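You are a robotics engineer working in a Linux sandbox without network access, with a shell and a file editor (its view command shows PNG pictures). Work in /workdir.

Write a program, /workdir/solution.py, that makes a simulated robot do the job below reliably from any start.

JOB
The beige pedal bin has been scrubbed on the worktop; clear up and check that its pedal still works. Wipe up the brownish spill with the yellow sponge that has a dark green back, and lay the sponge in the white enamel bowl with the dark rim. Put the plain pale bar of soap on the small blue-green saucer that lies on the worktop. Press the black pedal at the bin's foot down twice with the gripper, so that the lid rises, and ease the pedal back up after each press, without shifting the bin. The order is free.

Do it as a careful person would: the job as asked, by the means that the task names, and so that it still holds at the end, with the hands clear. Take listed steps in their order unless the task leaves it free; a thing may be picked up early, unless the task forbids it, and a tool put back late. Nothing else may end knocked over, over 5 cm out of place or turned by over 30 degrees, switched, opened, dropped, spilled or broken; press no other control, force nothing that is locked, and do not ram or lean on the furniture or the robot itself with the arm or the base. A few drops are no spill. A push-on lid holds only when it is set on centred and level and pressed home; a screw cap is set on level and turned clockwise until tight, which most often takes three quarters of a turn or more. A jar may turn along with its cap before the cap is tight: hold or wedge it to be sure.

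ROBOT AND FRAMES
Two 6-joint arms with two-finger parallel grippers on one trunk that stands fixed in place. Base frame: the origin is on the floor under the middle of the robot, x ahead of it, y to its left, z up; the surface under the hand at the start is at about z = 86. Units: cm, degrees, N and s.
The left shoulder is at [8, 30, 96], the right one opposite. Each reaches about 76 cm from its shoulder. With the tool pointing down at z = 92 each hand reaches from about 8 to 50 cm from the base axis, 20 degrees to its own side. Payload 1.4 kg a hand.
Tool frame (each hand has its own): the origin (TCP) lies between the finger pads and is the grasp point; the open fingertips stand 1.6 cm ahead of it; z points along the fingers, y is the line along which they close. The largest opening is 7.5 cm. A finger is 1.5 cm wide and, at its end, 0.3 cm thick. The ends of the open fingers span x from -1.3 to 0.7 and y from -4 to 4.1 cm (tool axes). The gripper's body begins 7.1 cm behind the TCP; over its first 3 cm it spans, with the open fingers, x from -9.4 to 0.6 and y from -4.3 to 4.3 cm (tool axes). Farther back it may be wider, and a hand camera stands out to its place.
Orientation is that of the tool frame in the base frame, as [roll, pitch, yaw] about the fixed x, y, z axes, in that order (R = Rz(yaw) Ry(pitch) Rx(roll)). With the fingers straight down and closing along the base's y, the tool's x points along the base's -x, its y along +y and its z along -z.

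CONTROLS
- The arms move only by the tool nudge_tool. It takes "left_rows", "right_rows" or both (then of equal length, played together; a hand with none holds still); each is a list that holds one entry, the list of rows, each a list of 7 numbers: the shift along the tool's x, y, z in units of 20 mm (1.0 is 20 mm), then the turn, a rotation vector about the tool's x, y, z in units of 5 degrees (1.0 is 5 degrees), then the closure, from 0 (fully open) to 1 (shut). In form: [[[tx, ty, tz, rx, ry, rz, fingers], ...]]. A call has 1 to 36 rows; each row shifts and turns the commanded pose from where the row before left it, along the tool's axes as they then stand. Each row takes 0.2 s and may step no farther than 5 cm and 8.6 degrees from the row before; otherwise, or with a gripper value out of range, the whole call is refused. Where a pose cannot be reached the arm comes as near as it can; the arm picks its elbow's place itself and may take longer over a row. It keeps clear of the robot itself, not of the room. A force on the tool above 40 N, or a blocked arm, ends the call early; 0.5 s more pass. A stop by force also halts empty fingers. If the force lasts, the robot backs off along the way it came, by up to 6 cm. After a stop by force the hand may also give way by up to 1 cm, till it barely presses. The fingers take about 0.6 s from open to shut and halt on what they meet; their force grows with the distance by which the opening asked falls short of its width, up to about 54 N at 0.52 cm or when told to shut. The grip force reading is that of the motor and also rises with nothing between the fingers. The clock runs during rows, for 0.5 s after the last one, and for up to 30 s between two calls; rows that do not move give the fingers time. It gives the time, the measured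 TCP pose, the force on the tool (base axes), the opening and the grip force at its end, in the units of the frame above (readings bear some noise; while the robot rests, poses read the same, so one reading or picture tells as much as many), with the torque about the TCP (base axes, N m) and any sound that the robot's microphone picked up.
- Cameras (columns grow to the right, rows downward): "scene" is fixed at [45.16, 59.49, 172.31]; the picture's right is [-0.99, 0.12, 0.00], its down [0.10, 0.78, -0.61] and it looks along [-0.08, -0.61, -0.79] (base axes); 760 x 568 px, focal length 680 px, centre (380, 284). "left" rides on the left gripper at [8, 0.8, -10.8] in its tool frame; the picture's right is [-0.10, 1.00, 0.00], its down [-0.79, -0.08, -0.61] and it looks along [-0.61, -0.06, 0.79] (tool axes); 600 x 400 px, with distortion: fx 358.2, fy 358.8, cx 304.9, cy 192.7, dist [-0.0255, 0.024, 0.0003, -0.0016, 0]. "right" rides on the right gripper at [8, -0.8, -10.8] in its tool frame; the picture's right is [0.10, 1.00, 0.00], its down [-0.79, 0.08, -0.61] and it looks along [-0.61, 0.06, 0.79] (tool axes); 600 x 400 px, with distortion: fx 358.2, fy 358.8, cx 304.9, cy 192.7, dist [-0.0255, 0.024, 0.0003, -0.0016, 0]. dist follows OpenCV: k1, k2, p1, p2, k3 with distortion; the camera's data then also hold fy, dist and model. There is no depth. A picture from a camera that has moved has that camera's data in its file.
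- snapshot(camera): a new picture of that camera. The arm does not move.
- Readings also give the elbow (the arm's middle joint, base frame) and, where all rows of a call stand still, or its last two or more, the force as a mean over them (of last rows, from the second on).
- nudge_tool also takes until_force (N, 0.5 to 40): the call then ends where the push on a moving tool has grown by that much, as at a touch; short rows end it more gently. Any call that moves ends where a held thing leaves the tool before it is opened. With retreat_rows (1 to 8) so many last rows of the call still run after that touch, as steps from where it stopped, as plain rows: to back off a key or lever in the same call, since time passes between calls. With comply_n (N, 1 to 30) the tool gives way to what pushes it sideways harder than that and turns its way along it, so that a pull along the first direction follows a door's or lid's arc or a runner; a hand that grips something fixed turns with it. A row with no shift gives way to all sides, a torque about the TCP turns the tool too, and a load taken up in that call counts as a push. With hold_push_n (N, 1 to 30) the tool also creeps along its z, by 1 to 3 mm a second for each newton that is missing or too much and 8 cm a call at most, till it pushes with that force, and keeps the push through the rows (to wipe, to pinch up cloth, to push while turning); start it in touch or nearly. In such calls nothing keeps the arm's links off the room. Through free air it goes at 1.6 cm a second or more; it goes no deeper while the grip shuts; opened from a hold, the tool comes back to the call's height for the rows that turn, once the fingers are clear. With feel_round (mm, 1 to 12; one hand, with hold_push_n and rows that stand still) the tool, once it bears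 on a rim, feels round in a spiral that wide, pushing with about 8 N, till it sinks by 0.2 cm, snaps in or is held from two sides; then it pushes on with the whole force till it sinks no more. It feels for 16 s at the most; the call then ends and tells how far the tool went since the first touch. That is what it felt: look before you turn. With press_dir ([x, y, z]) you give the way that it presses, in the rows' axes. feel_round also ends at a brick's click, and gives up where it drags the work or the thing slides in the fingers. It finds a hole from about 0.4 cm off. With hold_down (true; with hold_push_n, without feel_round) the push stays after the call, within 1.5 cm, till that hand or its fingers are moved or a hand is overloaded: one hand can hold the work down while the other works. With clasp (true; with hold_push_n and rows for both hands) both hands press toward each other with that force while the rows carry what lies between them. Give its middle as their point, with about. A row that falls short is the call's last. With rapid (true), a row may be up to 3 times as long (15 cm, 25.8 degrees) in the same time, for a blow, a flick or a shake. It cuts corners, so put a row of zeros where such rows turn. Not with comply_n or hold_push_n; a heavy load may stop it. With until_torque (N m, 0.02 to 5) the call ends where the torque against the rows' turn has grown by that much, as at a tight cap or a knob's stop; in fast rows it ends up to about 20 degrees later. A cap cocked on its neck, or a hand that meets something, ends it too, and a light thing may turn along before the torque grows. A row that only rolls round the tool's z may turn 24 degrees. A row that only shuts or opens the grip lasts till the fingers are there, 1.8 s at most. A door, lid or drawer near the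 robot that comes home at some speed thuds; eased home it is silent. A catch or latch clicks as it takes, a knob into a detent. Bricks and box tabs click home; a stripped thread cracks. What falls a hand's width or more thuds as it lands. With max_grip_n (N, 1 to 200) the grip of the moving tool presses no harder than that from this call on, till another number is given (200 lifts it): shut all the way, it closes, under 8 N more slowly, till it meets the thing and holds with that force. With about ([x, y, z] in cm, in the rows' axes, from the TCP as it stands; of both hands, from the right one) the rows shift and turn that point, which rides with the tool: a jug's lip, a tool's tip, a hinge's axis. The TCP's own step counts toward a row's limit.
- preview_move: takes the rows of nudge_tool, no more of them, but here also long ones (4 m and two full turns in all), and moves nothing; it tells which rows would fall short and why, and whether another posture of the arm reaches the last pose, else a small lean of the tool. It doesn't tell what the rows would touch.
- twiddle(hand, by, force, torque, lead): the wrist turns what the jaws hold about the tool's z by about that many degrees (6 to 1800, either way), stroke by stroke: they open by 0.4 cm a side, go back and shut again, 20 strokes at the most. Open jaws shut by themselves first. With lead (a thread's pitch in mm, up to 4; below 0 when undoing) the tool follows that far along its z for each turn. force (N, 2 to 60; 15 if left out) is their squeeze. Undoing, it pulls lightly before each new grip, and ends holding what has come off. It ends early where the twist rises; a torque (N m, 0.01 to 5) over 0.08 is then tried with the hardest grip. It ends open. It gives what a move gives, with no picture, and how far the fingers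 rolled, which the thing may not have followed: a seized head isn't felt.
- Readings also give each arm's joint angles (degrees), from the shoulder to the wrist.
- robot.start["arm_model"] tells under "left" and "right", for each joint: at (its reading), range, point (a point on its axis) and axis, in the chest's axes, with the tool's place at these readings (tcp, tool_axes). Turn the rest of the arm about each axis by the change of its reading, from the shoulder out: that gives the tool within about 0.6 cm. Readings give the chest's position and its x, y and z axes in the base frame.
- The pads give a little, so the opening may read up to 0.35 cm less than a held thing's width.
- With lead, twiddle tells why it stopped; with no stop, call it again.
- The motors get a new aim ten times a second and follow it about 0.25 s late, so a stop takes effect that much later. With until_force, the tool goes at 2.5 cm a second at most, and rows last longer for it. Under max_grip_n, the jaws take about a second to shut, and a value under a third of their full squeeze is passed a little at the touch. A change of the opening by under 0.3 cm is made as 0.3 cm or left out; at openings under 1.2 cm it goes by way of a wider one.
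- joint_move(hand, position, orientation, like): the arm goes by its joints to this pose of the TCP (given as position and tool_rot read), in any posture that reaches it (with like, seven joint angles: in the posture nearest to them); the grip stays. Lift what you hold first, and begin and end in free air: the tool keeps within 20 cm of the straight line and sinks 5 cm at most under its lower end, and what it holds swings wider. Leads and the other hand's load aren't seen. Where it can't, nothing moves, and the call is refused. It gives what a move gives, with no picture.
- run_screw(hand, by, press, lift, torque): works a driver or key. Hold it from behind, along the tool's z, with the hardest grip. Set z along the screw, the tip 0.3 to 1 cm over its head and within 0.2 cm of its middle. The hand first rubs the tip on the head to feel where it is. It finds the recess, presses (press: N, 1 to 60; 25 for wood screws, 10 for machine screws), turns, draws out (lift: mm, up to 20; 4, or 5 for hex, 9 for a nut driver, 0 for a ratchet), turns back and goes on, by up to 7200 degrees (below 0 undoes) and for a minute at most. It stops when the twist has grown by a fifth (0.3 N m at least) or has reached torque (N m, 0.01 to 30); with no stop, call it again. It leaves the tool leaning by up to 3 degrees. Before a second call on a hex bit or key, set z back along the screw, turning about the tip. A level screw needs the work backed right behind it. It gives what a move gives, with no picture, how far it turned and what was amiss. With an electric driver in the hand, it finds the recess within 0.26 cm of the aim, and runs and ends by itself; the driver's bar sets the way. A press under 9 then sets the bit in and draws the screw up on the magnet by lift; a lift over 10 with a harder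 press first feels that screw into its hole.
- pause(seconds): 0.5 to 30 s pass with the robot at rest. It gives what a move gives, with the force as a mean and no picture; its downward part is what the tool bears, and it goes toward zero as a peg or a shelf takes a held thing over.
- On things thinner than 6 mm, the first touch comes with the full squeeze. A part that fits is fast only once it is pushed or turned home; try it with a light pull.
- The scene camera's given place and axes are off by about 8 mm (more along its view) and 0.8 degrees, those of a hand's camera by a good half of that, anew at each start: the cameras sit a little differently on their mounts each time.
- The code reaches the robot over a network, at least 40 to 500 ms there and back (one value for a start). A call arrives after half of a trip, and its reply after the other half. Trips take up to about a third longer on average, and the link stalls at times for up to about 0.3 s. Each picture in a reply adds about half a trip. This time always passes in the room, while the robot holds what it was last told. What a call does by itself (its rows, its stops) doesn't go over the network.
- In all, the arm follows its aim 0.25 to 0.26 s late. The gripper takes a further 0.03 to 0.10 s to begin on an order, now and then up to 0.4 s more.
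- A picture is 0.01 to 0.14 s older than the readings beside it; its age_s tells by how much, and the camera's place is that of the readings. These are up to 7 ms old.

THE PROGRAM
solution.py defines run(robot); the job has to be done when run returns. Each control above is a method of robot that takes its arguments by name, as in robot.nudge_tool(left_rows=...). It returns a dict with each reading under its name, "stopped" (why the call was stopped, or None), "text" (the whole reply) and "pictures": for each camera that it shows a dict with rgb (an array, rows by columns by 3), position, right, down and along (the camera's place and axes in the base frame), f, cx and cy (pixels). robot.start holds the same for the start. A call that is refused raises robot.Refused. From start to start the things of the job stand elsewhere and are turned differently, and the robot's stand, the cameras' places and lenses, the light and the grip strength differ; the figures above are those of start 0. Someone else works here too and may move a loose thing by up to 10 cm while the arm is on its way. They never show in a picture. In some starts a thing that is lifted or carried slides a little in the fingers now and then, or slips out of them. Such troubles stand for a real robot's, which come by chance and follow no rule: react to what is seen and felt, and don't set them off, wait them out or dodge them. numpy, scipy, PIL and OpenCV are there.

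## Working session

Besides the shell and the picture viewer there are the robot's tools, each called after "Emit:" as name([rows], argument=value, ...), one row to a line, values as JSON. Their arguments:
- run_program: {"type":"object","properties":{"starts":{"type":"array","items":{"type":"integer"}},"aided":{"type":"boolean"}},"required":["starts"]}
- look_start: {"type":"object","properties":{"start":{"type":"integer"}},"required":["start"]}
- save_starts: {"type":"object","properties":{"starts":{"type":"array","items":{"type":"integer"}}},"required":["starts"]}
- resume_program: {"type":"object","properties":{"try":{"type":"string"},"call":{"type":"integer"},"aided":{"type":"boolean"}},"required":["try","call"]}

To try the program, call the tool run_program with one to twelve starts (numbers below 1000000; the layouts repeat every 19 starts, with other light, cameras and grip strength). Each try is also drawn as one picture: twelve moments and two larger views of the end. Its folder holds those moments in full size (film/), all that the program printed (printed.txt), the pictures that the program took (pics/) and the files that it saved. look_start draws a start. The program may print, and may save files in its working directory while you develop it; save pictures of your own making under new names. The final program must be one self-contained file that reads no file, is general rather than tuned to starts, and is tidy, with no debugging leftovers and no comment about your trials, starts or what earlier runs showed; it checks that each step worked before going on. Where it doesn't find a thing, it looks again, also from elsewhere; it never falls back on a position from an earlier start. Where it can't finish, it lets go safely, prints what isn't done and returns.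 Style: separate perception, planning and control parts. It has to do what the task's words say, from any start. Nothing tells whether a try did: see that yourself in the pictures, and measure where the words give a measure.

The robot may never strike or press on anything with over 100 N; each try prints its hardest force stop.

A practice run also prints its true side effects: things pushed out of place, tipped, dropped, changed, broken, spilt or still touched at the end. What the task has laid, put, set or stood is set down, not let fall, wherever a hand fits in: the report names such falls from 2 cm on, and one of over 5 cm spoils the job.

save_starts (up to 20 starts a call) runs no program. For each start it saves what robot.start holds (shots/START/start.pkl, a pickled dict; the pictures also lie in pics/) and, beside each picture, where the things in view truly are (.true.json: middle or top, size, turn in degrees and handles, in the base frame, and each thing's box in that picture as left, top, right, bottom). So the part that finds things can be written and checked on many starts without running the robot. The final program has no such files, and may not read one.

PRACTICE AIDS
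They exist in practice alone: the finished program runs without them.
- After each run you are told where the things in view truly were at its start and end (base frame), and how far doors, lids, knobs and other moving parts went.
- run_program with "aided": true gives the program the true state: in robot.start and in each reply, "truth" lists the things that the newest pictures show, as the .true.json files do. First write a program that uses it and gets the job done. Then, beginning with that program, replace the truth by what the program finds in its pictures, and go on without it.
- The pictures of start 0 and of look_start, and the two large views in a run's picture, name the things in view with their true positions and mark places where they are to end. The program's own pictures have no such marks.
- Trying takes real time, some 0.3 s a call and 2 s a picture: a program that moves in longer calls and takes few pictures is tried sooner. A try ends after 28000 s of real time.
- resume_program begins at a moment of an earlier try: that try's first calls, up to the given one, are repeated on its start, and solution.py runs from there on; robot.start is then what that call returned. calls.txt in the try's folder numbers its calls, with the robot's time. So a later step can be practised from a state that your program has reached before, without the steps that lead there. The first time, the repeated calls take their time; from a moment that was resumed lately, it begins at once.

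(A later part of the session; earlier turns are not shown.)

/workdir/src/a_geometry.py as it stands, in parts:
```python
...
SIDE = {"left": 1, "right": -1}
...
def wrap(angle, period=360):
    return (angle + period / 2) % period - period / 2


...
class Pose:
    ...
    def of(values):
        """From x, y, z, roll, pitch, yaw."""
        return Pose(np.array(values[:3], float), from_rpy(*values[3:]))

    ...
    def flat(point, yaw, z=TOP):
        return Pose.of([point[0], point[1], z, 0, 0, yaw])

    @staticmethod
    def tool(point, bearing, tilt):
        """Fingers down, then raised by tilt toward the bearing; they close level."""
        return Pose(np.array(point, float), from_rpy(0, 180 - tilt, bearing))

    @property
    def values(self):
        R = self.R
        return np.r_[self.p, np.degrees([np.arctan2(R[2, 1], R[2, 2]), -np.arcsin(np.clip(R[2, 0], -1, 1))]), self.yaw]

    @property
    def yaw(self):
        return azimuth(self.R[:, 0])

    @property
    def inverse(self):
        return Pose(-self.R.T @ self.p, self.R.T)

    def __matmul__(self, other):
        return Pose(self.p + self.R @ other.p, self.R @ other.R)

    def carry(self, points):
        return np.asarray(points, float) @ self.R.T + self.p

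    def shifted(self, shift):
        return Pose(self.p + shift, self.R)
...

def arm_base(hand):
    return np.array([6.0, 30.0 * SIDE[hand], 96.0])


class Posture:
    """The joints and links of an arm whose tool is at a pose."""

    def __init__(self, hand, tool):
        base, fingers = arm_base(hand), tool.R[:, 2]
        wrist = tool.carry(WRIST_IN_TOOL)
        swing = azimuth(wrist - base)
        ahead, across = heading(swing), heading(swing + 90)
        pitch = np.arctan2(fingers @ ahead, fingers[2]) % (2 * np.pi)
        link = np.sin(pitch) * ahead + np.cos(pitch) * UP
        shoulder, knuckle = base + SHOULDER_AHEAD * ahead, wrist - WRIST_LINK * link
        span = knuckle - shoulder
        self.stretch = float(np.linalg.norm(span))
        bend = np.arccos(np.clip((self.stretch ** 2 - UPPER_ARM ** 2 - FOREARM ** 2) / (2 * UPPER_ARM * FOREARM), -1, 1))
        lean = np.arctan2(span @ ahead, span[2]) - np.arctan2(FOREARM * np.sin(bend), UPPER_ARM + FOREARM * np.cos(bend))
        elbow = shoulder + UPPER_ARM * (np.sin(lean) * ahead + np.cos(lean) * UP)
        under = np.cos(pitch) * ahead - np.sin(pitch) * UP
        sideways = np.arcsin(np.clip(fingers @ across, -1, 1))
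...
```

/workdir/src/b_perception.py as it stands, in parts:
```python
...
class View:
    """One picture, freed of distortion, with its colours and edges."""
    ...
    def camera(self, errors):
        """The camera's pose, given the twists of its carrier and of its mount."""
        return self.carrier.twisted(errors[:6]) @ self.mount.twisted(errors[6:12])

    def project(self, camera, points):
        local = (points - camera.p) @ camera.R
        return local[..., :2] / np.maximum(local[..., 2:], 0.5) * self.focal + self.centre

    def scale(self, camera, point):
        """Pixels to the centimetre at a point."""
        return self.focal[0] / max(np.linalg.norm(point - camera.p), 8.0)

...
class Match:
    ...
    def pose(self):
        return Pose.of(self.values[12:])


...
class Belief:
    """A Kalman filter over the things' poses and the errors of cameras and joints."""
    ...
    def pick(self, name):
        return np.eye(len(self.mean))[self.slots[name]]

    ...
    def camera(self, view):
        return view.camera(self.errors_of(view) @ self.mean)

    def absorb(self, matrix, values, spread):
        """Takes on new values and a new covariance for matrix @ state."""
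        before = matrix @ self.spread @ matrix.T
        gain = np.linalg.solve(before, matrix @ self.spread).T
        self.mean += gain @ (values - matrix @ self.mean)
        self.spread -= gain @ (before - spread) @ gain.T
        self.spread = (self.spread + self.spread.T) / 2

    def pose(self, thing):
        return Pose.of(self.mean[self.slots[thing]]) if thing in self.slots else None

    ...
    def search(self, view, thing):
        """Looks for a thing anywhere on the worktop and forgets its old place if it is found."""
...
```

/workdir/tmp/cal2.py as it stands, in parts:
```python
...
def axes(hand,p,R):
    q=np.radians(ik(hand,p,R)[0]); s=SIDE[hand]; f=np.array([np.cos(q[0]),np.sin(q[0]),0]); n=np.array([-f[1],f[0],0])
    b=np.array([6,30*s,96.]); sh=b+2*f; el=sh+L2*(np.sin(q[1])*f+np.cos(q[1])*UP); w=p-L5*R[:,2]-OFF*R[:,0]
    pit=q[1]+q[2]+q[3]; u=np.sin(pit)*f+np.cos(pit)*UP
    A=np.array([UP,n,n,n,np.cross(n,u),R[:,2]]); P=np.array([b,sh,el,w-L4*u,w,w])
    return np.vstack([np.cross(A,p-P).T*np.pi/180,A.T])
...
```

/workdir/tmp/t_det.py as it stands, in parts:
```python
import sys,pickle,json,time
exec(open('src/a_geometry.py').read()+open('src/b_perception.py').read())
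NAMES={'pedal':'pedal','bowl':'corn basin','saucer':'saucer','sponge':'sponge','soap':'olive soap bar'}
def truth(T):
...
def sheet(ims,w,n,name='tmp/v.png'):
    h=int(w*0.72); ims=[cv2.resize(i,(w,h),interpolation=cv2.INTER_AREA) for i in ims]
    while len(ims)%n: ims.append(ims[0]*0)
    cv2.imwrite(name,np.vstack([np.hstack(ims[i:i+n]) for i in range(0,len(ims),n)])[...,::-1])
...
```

```bash
cd /workdir && python3 -c "
import json
for t in json.load(open('shots/0/pics/000_scene.true.json'))['things']: print(t)
"; ls runs/003_start0 runs/003_start0/*/ | head -50; cat tmp/t_sp2.py
```

```text
{'name': 'sponge', 'centre': [39.4, -17.9, 87.6], 'corners': [[44.5, -16.1, 86.3], [35.8, -13.9, 86.3], [34.3, -19.7, 86.3], [43.0, -21.9, 87.7]], 'top_z': 89.2, 'box': [317, 203, 377, 246]}
{'name': 'corn basin', 'centre': [68.3, -24.9, 88.8], 'size': [17.0, 17.0, 5.6], 'yaw': -4.0, 'tilt': 0, 'foot_top_z': [86.0, 91.6], 'box': [117, 160, 221, 240]}
{'name': 'olive soap bar', 'centre': [34.8, 9.3, 87.7], 'size': [8.5, 5.5, 3.5], 'yaw': 176.0, 'tilt': 0, 'foot_top_z': [86.0, 89.5], 'box': [369, 336, 431, 381]}
{'name': 'saucer', 'centre': [57.6, 2.6, 86.6], 'size': [12.8, 12.8, 1.2], 'yaw': 4.0, 'tilt': 0, 'foot_top_z': [86.0, 87.2], 'box': [213, 304, 286, 369]}
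{'name': 'pedal', 'centre': [50.0, 30.0, 89.9], 'handles': [[49.7, 30.0, 90.4]], 'moves': 'turns', 'axis': [0.0, -1.0, 0.0], 'pivot': [74.5, 30.0, 89.6], 'now': -0.0, 'shut_open': [0.0, 6.0], 'box': [280, 469, 327, 550]}
{'name': 'garlic', 'centre': [50.0, -40.0, 88.1], 'size': [4.6, 4.6, 4.1], 'yaw': -90.0, 'tilt': 0, 'foot_top_z': [86.0, 90.1], 'box': [265, 128, 281, 155]}
{'name': 'utensil drawer', 'centre': [50.4, 38.7, 70.8], 'handles': [[30.0, 38.7, 71.7]], 'moves': 'slides', 'axis': [-1.0, 0.0, 0.0], 'now': 0.0, 'shut_open': [0.0, 35.1]}
{'name': 'towel drawer', 'centre': [50.5, -9.4, 70.9], 'handles': [[30.0, -9.4, 71.7]], 'moves': 'slides', 'axis': [-1.0, 0.0, 0.0], 'now': 0.0, 'shut_open': [0.0, 35.1]}
{'name': 'pedal bin', 'centre': [65.0, 30.0, 103.2], 'size': [25.0, 25.0, 34.5], 'yaw': -90.0, 'tilt': 0, 'foot_top_z': [86.0, 120.5], 'box': [0, 423, 285, 568]}
runs/003_start0:
calls.txt
film
film.png
log.pkl
pics
printed.txt
solution.py

runs/003_start0/film/:
00_0s.png
01_5s.png
02_11s.png
03_16s.png
04_21s.png
05_27s.png
06_33s.png
07_39s.png
08_39s.png
09_45s.png
10_51s.png
11_53s.png

runs/003_start0/pics/:
000_left.json
000_left.png
000_right.json
000_right.png
000_scene.json
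000_scene.png
005_right.json
005_right.png
007_right.json
007_right.png
009_right.json
009_right.png
012_right.json
012_right.png
014_right.json
014_right.png
016_right.json
016_right.png
019_right.json
019_right.png
021_right.json
021_right.png
026_left.json
026_left.png
028_left.json
028_left.png
import sys; exec(open('tmp/t_det.py').read().split("if __name__")[0])
def rep(tv,T):
    c=T['pedal'].p+[-5,-37,0]
    cl=tv.clutter(); lb,n=ndimage.label(cl)
    return ' '.join(f'[{s:.1f} {len(p)*CELL**2:.0f}cm2 {(p.mean(0)-c)[:2].round()}]' for s,p in tv.stains(10)[:3])+' clutter '+str([(PLAN[lb==k].mean(0)-T['pedal'].p)[:2].round().astype(int).tolist() for k in range(1,n+1) if PLAN[lb==k][:,0].min()>T['pedal'].p[0]-19])
for i in range(39):
    d=pickle.load(open(f'shots/{i}/start.pkl','rb')); T=truth(json.load(open(f'shots/{i%19}/pics/000_scene.true.json'))['things'])
    B=Belief(); v=View('scene',d['pictures']['scene']); M=[n for n in MODELS if B.search(v,n)]
    t=time.time(); o=rep(TopView(v,B.camera(v),{n:B.pose(n) for n in M}),T); print(i,o,end=' | ' if i%2==0 else '\n')
print(time.time()-t)
```

View /workdir/start0/pics/000_scene.png

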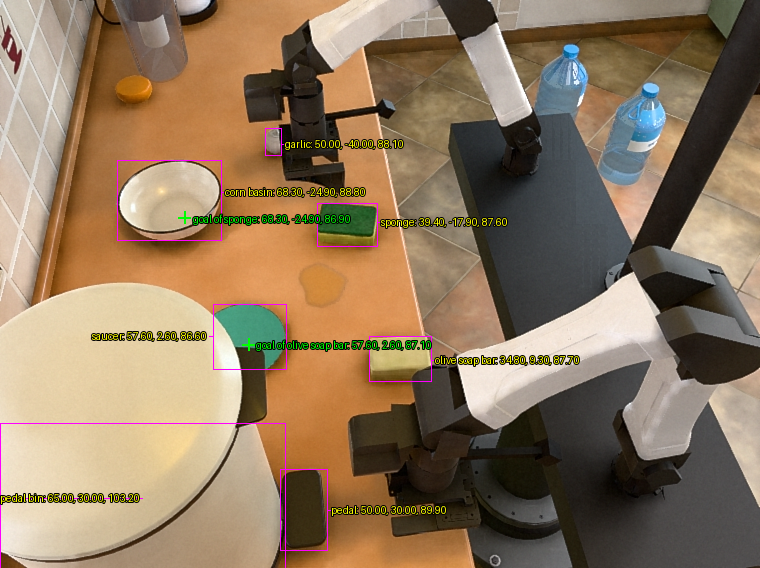

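View /workdir/tmp/m0.png

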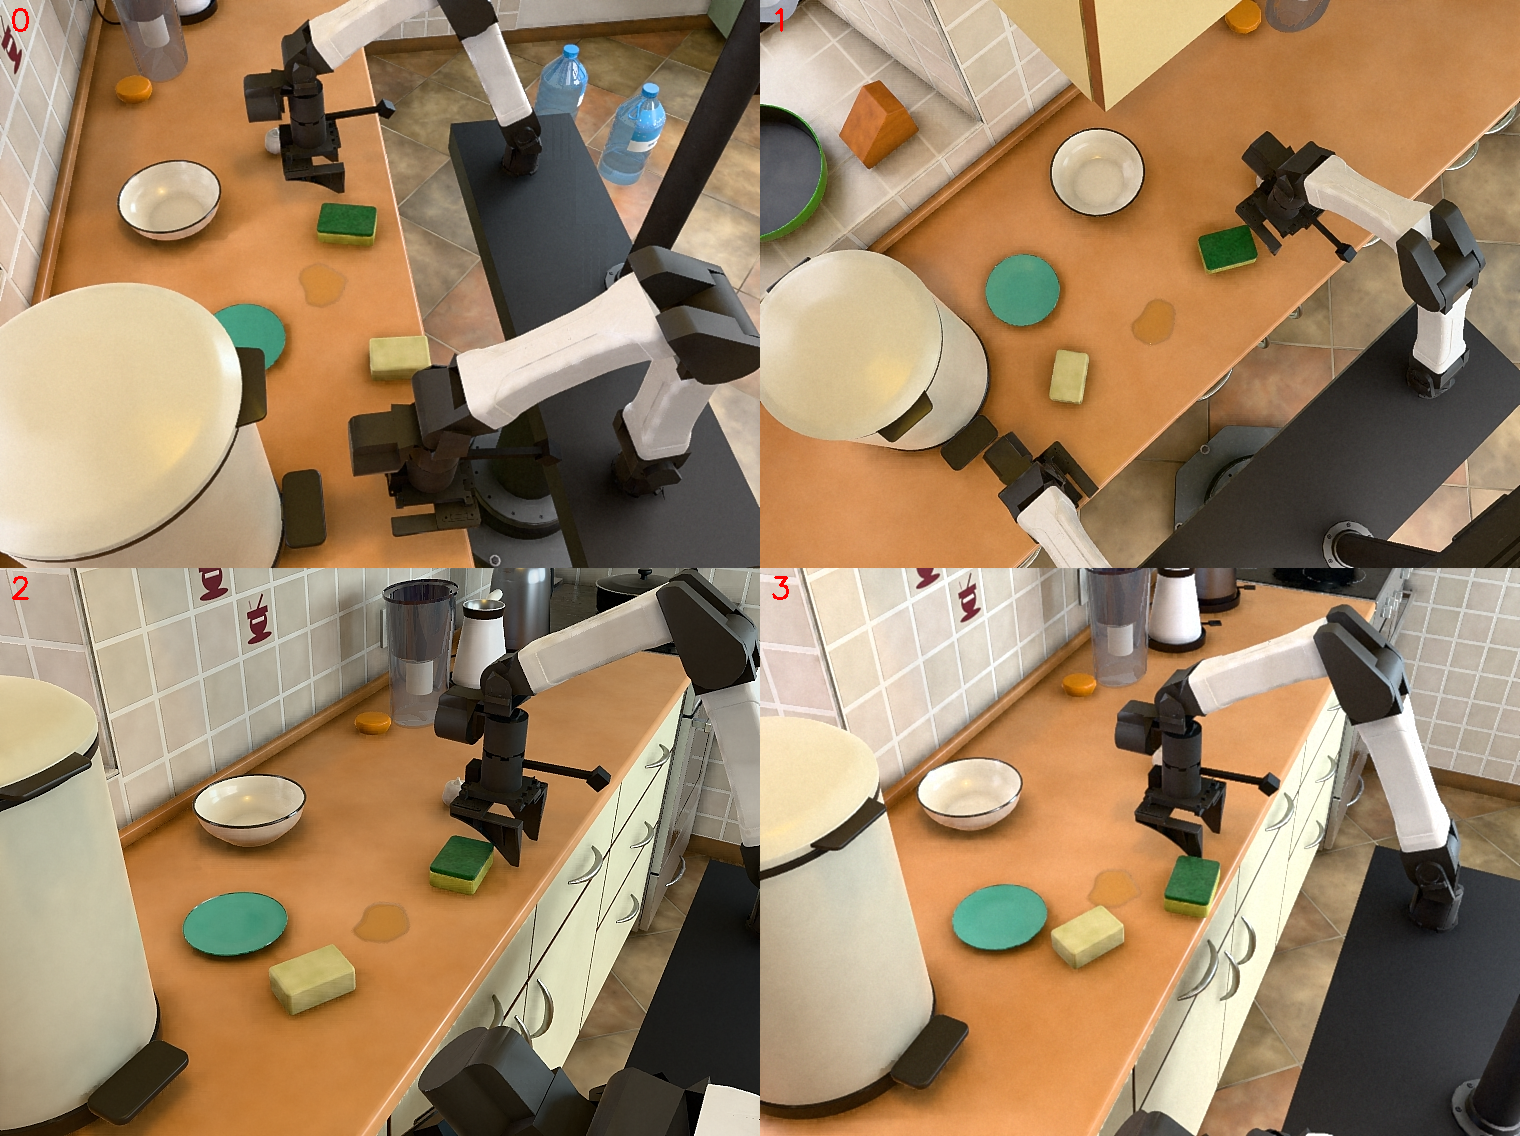

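```bash
cd /workdir && cat > tmp/lay.py <<'E'
import sys; exec(open('tmp/t_det.py').read().split("if __name__")[0])
for i in range(19):
    T={}
    for s in (i,i+19):
        for c in ('scene','left','right'):
            try: T.update(truth(json.load(open(f'shots/{s}/pics/000_{c}.true.json'))['things']))
            except Exception as e: pass
    d=pickle.load(open(f'shots/{i}/start.pkl','rb'))
    def f(n,y=False): return (f"{n[:3]} ({T[n].p[0]:.0f},{T[n].p[1]:.0f}"+(f",{wrap(T[n].yaw,180):.0f}" if y else '')+')').ljust(18 if y else 14) if n in T else '--'
    print(f'{i:2d}',f('pedal'),f('soap',1),f('saucer'),f('sponge',1),f('bowl'),'L',np.round(d['left_position']).astype(int),np.round(d['left_tool_rot']).astype(int),'R',np.round(d['right_position']).astype(int),np.round(d['right_tool_rot']).astype(int))
E
python3 tmp/lay.py; python3 - <<'E'
import pickle
d=pickle.load(open('/workdir/shots/0/start.pkl','rb'))
print([k for k in d]); print(d['text'][:1500])
E
```

```text
 0 ped (50,30)    soa (35,9,-4)      sau (58,3)     spo (39,-18,-14)   bow (68,-25)   L [31 30 89] [ 180    0 -180] R [ 40 -30  89] [-180    0 -179]
 1 ped (50,35)    soa (48,16,-50)    sau (65,12)    spo (46,-20,63)    bow (71,-12)   L [31 30 89] [-180    0  180] R [ 40 -30  89] [-180    0 -180]
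 2 ped (55,30)    soa (50,8,61)      sau (65,4)     spo (46,-22,-83)   bow (79,-17)   L [25 31 88] [166  39 160] R [ 40 -30  89] [ 180    0 -180]
 3 ped (55,20)    soa (48,-5,62)     sau (61,-4)    spo (39,-20,-82)   bow (79,-25)   L [24 31 87] [166  36 159] R [ 40 -30  89] [-180    1  180]
 4 ped (55,30)    soa (46,6,24)      sau (67,7)     spo (43,-29,61)    bow (66,-11)   L [40 30 89] [180   0 180] R [ 33 -54  89] [-180    0  180]
 5 ped (55,25)    soa (49,4,-1)      sau (62,1)     spo (46,-31,-52)   bow (69,-19)   L [25 31 88] [166  39 160] R [ 40 -30  88] [180   0 180]
 6 ped (50,45)    soa (46,19,-83)    sau (74,18)    spo (39,-3,27)     bow (65,-11)   L [40 30 89] [180   0 180] R [ 40 -30  88] [ 180    0 -180]
 7 ped (55,30)    soa (39,0,-49)     sau (66,3)     spo (40,-25,-48)   bow (74,-18)   L [40 30 88] [180   0 179] R [ 31 -30  88] [-180    0 -180]
 8 ped (50,15)    soa (52,-6,64)     sau (69,-9)    spo (42,-39,47)    bow (71,-36)   L [40 30 89] [ 180    0 -180] R [ 25 -59  89] [-179    0  180]
 9 ped (55,30)    soa (42,7,42)      sau (60,9)     spo (40,-22,70)    bow (69,-18)   L [40 30 89] [180   0 179] R [ 31 -30  88] [-180    1  180]
10 ped (55,30)    soa (41,4,15)      sau (70,6)     spo (44,-23,0)     bow (68,-18)   L [40 30 89] [180   0 179] R [ 31 -30  88] [ 179    1 -179]
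11 ped (55,20)    soa (39,-9,79)     sau (74,-7)    spo (42,-40,-81)   bow (73,-34)   L [40 30 89] [180   0 180] R [ 27 -59  89] [-179    1  180]
12 ped (50,35)    soa (45,14,-70)    sau (68,8)     spo (46,-19,36)    bow (65,-22)   L [31 30 89] [-180    1  179] R [ 40 -30  89] [-180    0 -180]
13 ped (55,30)    soa (42,3,-73)     sau (61,7)     spo (44,-33,-19)   bow (73,-16)   L [40 30 89] [180   0 180] R [ 32 -55  89] [-179    0  180]
14 ped (55,50)    soa (47,24,-19)    sau (78,24)    spo (42,-3,3)      bow (70,-7)    L [40 30 89] [-180    0  179] R [ 39 -30  89] [ 180    0 -179]
15 ped (50,35)    soa (36,15,-37)    sau (70,6)     spo (45,-25,-14)   bow (68,-20)   L [31 30 88] [-180    0  180] R [ 31 -30  88] [-180    0 -179]
16 ped (55,30)    soa (45,6,-90)     sau (60,6)     spo (46,-31,55)    bow (75,-27)   L [40 30 88] [ 180    0 -180] R [ 32 -55  89] [-180    1  180]
17 ped (55,30)    soa (51,4,-5)      sau (67,4)     spo (50,-28,-82)   bow (69,-27)   L [40 30 89] [-180    0  179] R [ 31 -55  89] [-179    0  180]
18 ped (55,30)    soa (44,9,49)      sau (62,4)     spo (52,-25,-47)   bow (72,-23)   L [39 30 89] [-180    0  180] R [ 40 -30  89] [ 179    0 -180]
['stopped', 'text', 'time', 'left_position', 'left_tool_rot', 'left_ft_force', 'left_ft_torque', 'left_finger_gap', 'left_gripper_force', 'left_joint angles', 'left_elbow', 'right_position', 'right_tool_rot', 'right_ft_force', 'right_ft_torque', 'right_finger_gap', 'right_gripper_force', 'right_joint angles', 'right_elbow', 'chest position', 'chest axes', 'pictures', 'arm_model']
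time: 0.0
left_position: [30.74, 30.25, 88.59]
left_tool_rot: [179.6, 0.1, -180.0]
left_ft_force: [0.0, 0.6, -0.3]
left_ft_torque: [0.05, -0.03, 0.0]
left_finger_gap: 7.5
left_gripper_force: 0.1
left_joint angles: [-0.2, 8.1, 0.0, 117.8, 54.0, 90.4, -0.2]
left_elbow: [11.69, 30.0, 122.1]
right_position: [39.77, -29.98, 88.55]
right_tool_rot: [-179.6, 0.3, -179.4]
right_ft_force: [0.0, 1.2, -0.9]
right_ft_torque: [-0.04, 0.01, -0.01]
right_finger_gap: 7.5
right_gripper_force: 0.0
right_joint angles: [0.3, 26.6, 0.0, 93.2, 59.9, 90.4, -0.3]
right_elbow: [19.79, -29.91, 119.59]
chest position: [0.01, 0.0, 96.01]
chest axes: [[1.0, 0.0, 0.0], [0.0, 1.0, 0.0], [0.0, 0.0, 1.0]]
```

```bash
cd /workdir && python3 - <<'E'
s=open('src/a_geometry.py').read()
s=s.replace('''def arm_base(hand):
    return np.array([6.0, 30.0 * SIDE[hand], 96.0])

''','''def arm_base(hand):
    return np.array([6.0, 30.0 * SIDE[hand], 96.0])


def chain(first, last, count):
    return np.linspace(np.array(first, float), np.array(last, float), count)


def hand_balls(hand, gap):
    """Balls (x, y, z, radius) in the tool frame that fill the gripper and its camera."""
    y, lens = gap / 2, 0.8 * SIDE[hand]
    half = np.vstack([chain([0.4, y + 0.15, 1.35, 0.25], [0.0, y + 1.1, -6.5, 0.8], 10),
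                      chain([-1.1, y + 0.15, 1.35, 0.25], [-5.5, y + 1.1, -6.5, 0.8], 5),
                      chain([-0.9, 3.2, -8.6, 1.7], [-7.9, 3.2, -8.6, 1.7], 4)])
    return np.vstack([half, half * [1, -1, 1, 1],
                      chain([-0.9, 0, -8.6, 1.7], [-7.9, 0, -8.6, 1.7], 3),
                      chain([-4.4, 0, -11.5, 3.2], [-4.4, 0, -16.6, 3.2], 3),
                      chain([0.0, 0, -13.0, 0.8], [6.5, lens, -11.7, 0.8], 5),
                      [[8.6, lens, -11.5, 1.9]]])

''')
s=s.rstrip()+'''

    @property
    def balls(self):
        """Balls that fill the links from the shoulder to the wrist's motor."""
        _, shoulder, elbow, knuckle, wrist, _ = self.pivots
        return np.vstack([chain([*shoulder, 4.5], [*elbow, 6.0], 6), chain([*elbow, 7.5], [*knuckle, 4.5], 7),
                          chain([*(wrist + 1.5 * self.axes[4]), 3.5], [*(wrist - 5.5 * self.axes[4]), 3.8], 3)])


def carry_balls(pose, balls):
    return np.c_[pose.carry(balls[:, :3]), balls[:, 3]]
'''
open('src/a_geometry.py','w').write(s)
E
cat > tmp/t_balls.py <<'E'
import sys; exec(open('tmp/t_det.py').read().split("if __name__")[0])
ims=[]
for i in (0,2,1,12):
    d=pickle.load(open(f'shots/{i}/start.pkl','rb')); T=truth(json.load(open(f'shots/{i}/pics/000_scene.true.json'))['things'])
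    B=Belief(); v=View('scene',d['pictures']['scene'])
    for n in T:
        if B.search(v,n):
            m=B.pick(n)[:2]; B.absorb(m,T[n].p[:2],np.eye(2)*.01)
    cam=B.camera(v); im=cv2.resize((v.rgb**0.6*255).astype(np.uint8),None,fx=2,fy=2)
    h='right'
    tool=Pose.of([*d[h+'_position'],*d[h+'_tool_rot']])
    bs=np.vstack([Posture(h,tool).balls,carry_balls(tool,hand_balls(h,7.5))])
    for b in bs:
        c=v.project(cam,b[:3]); cv2.circle(im,tuple((2*c).round().astype(int)),int(2*b[3]*v.scale(cam,b[:3])),(0,255,0),1)
    c=(2*v.project(cam,tool.carry([0,0,-14]))).astype(int); im=np.pad(im,((400,400),(400,400),(0,0)))
    ims.append(im[c[1]+400-240:c[1]+400+240,c[0]+400-333:c[0]+400+333])
sheet(ims,666,2)
E
python3 tmp/t_balls.py
```

```text
(no output)
```

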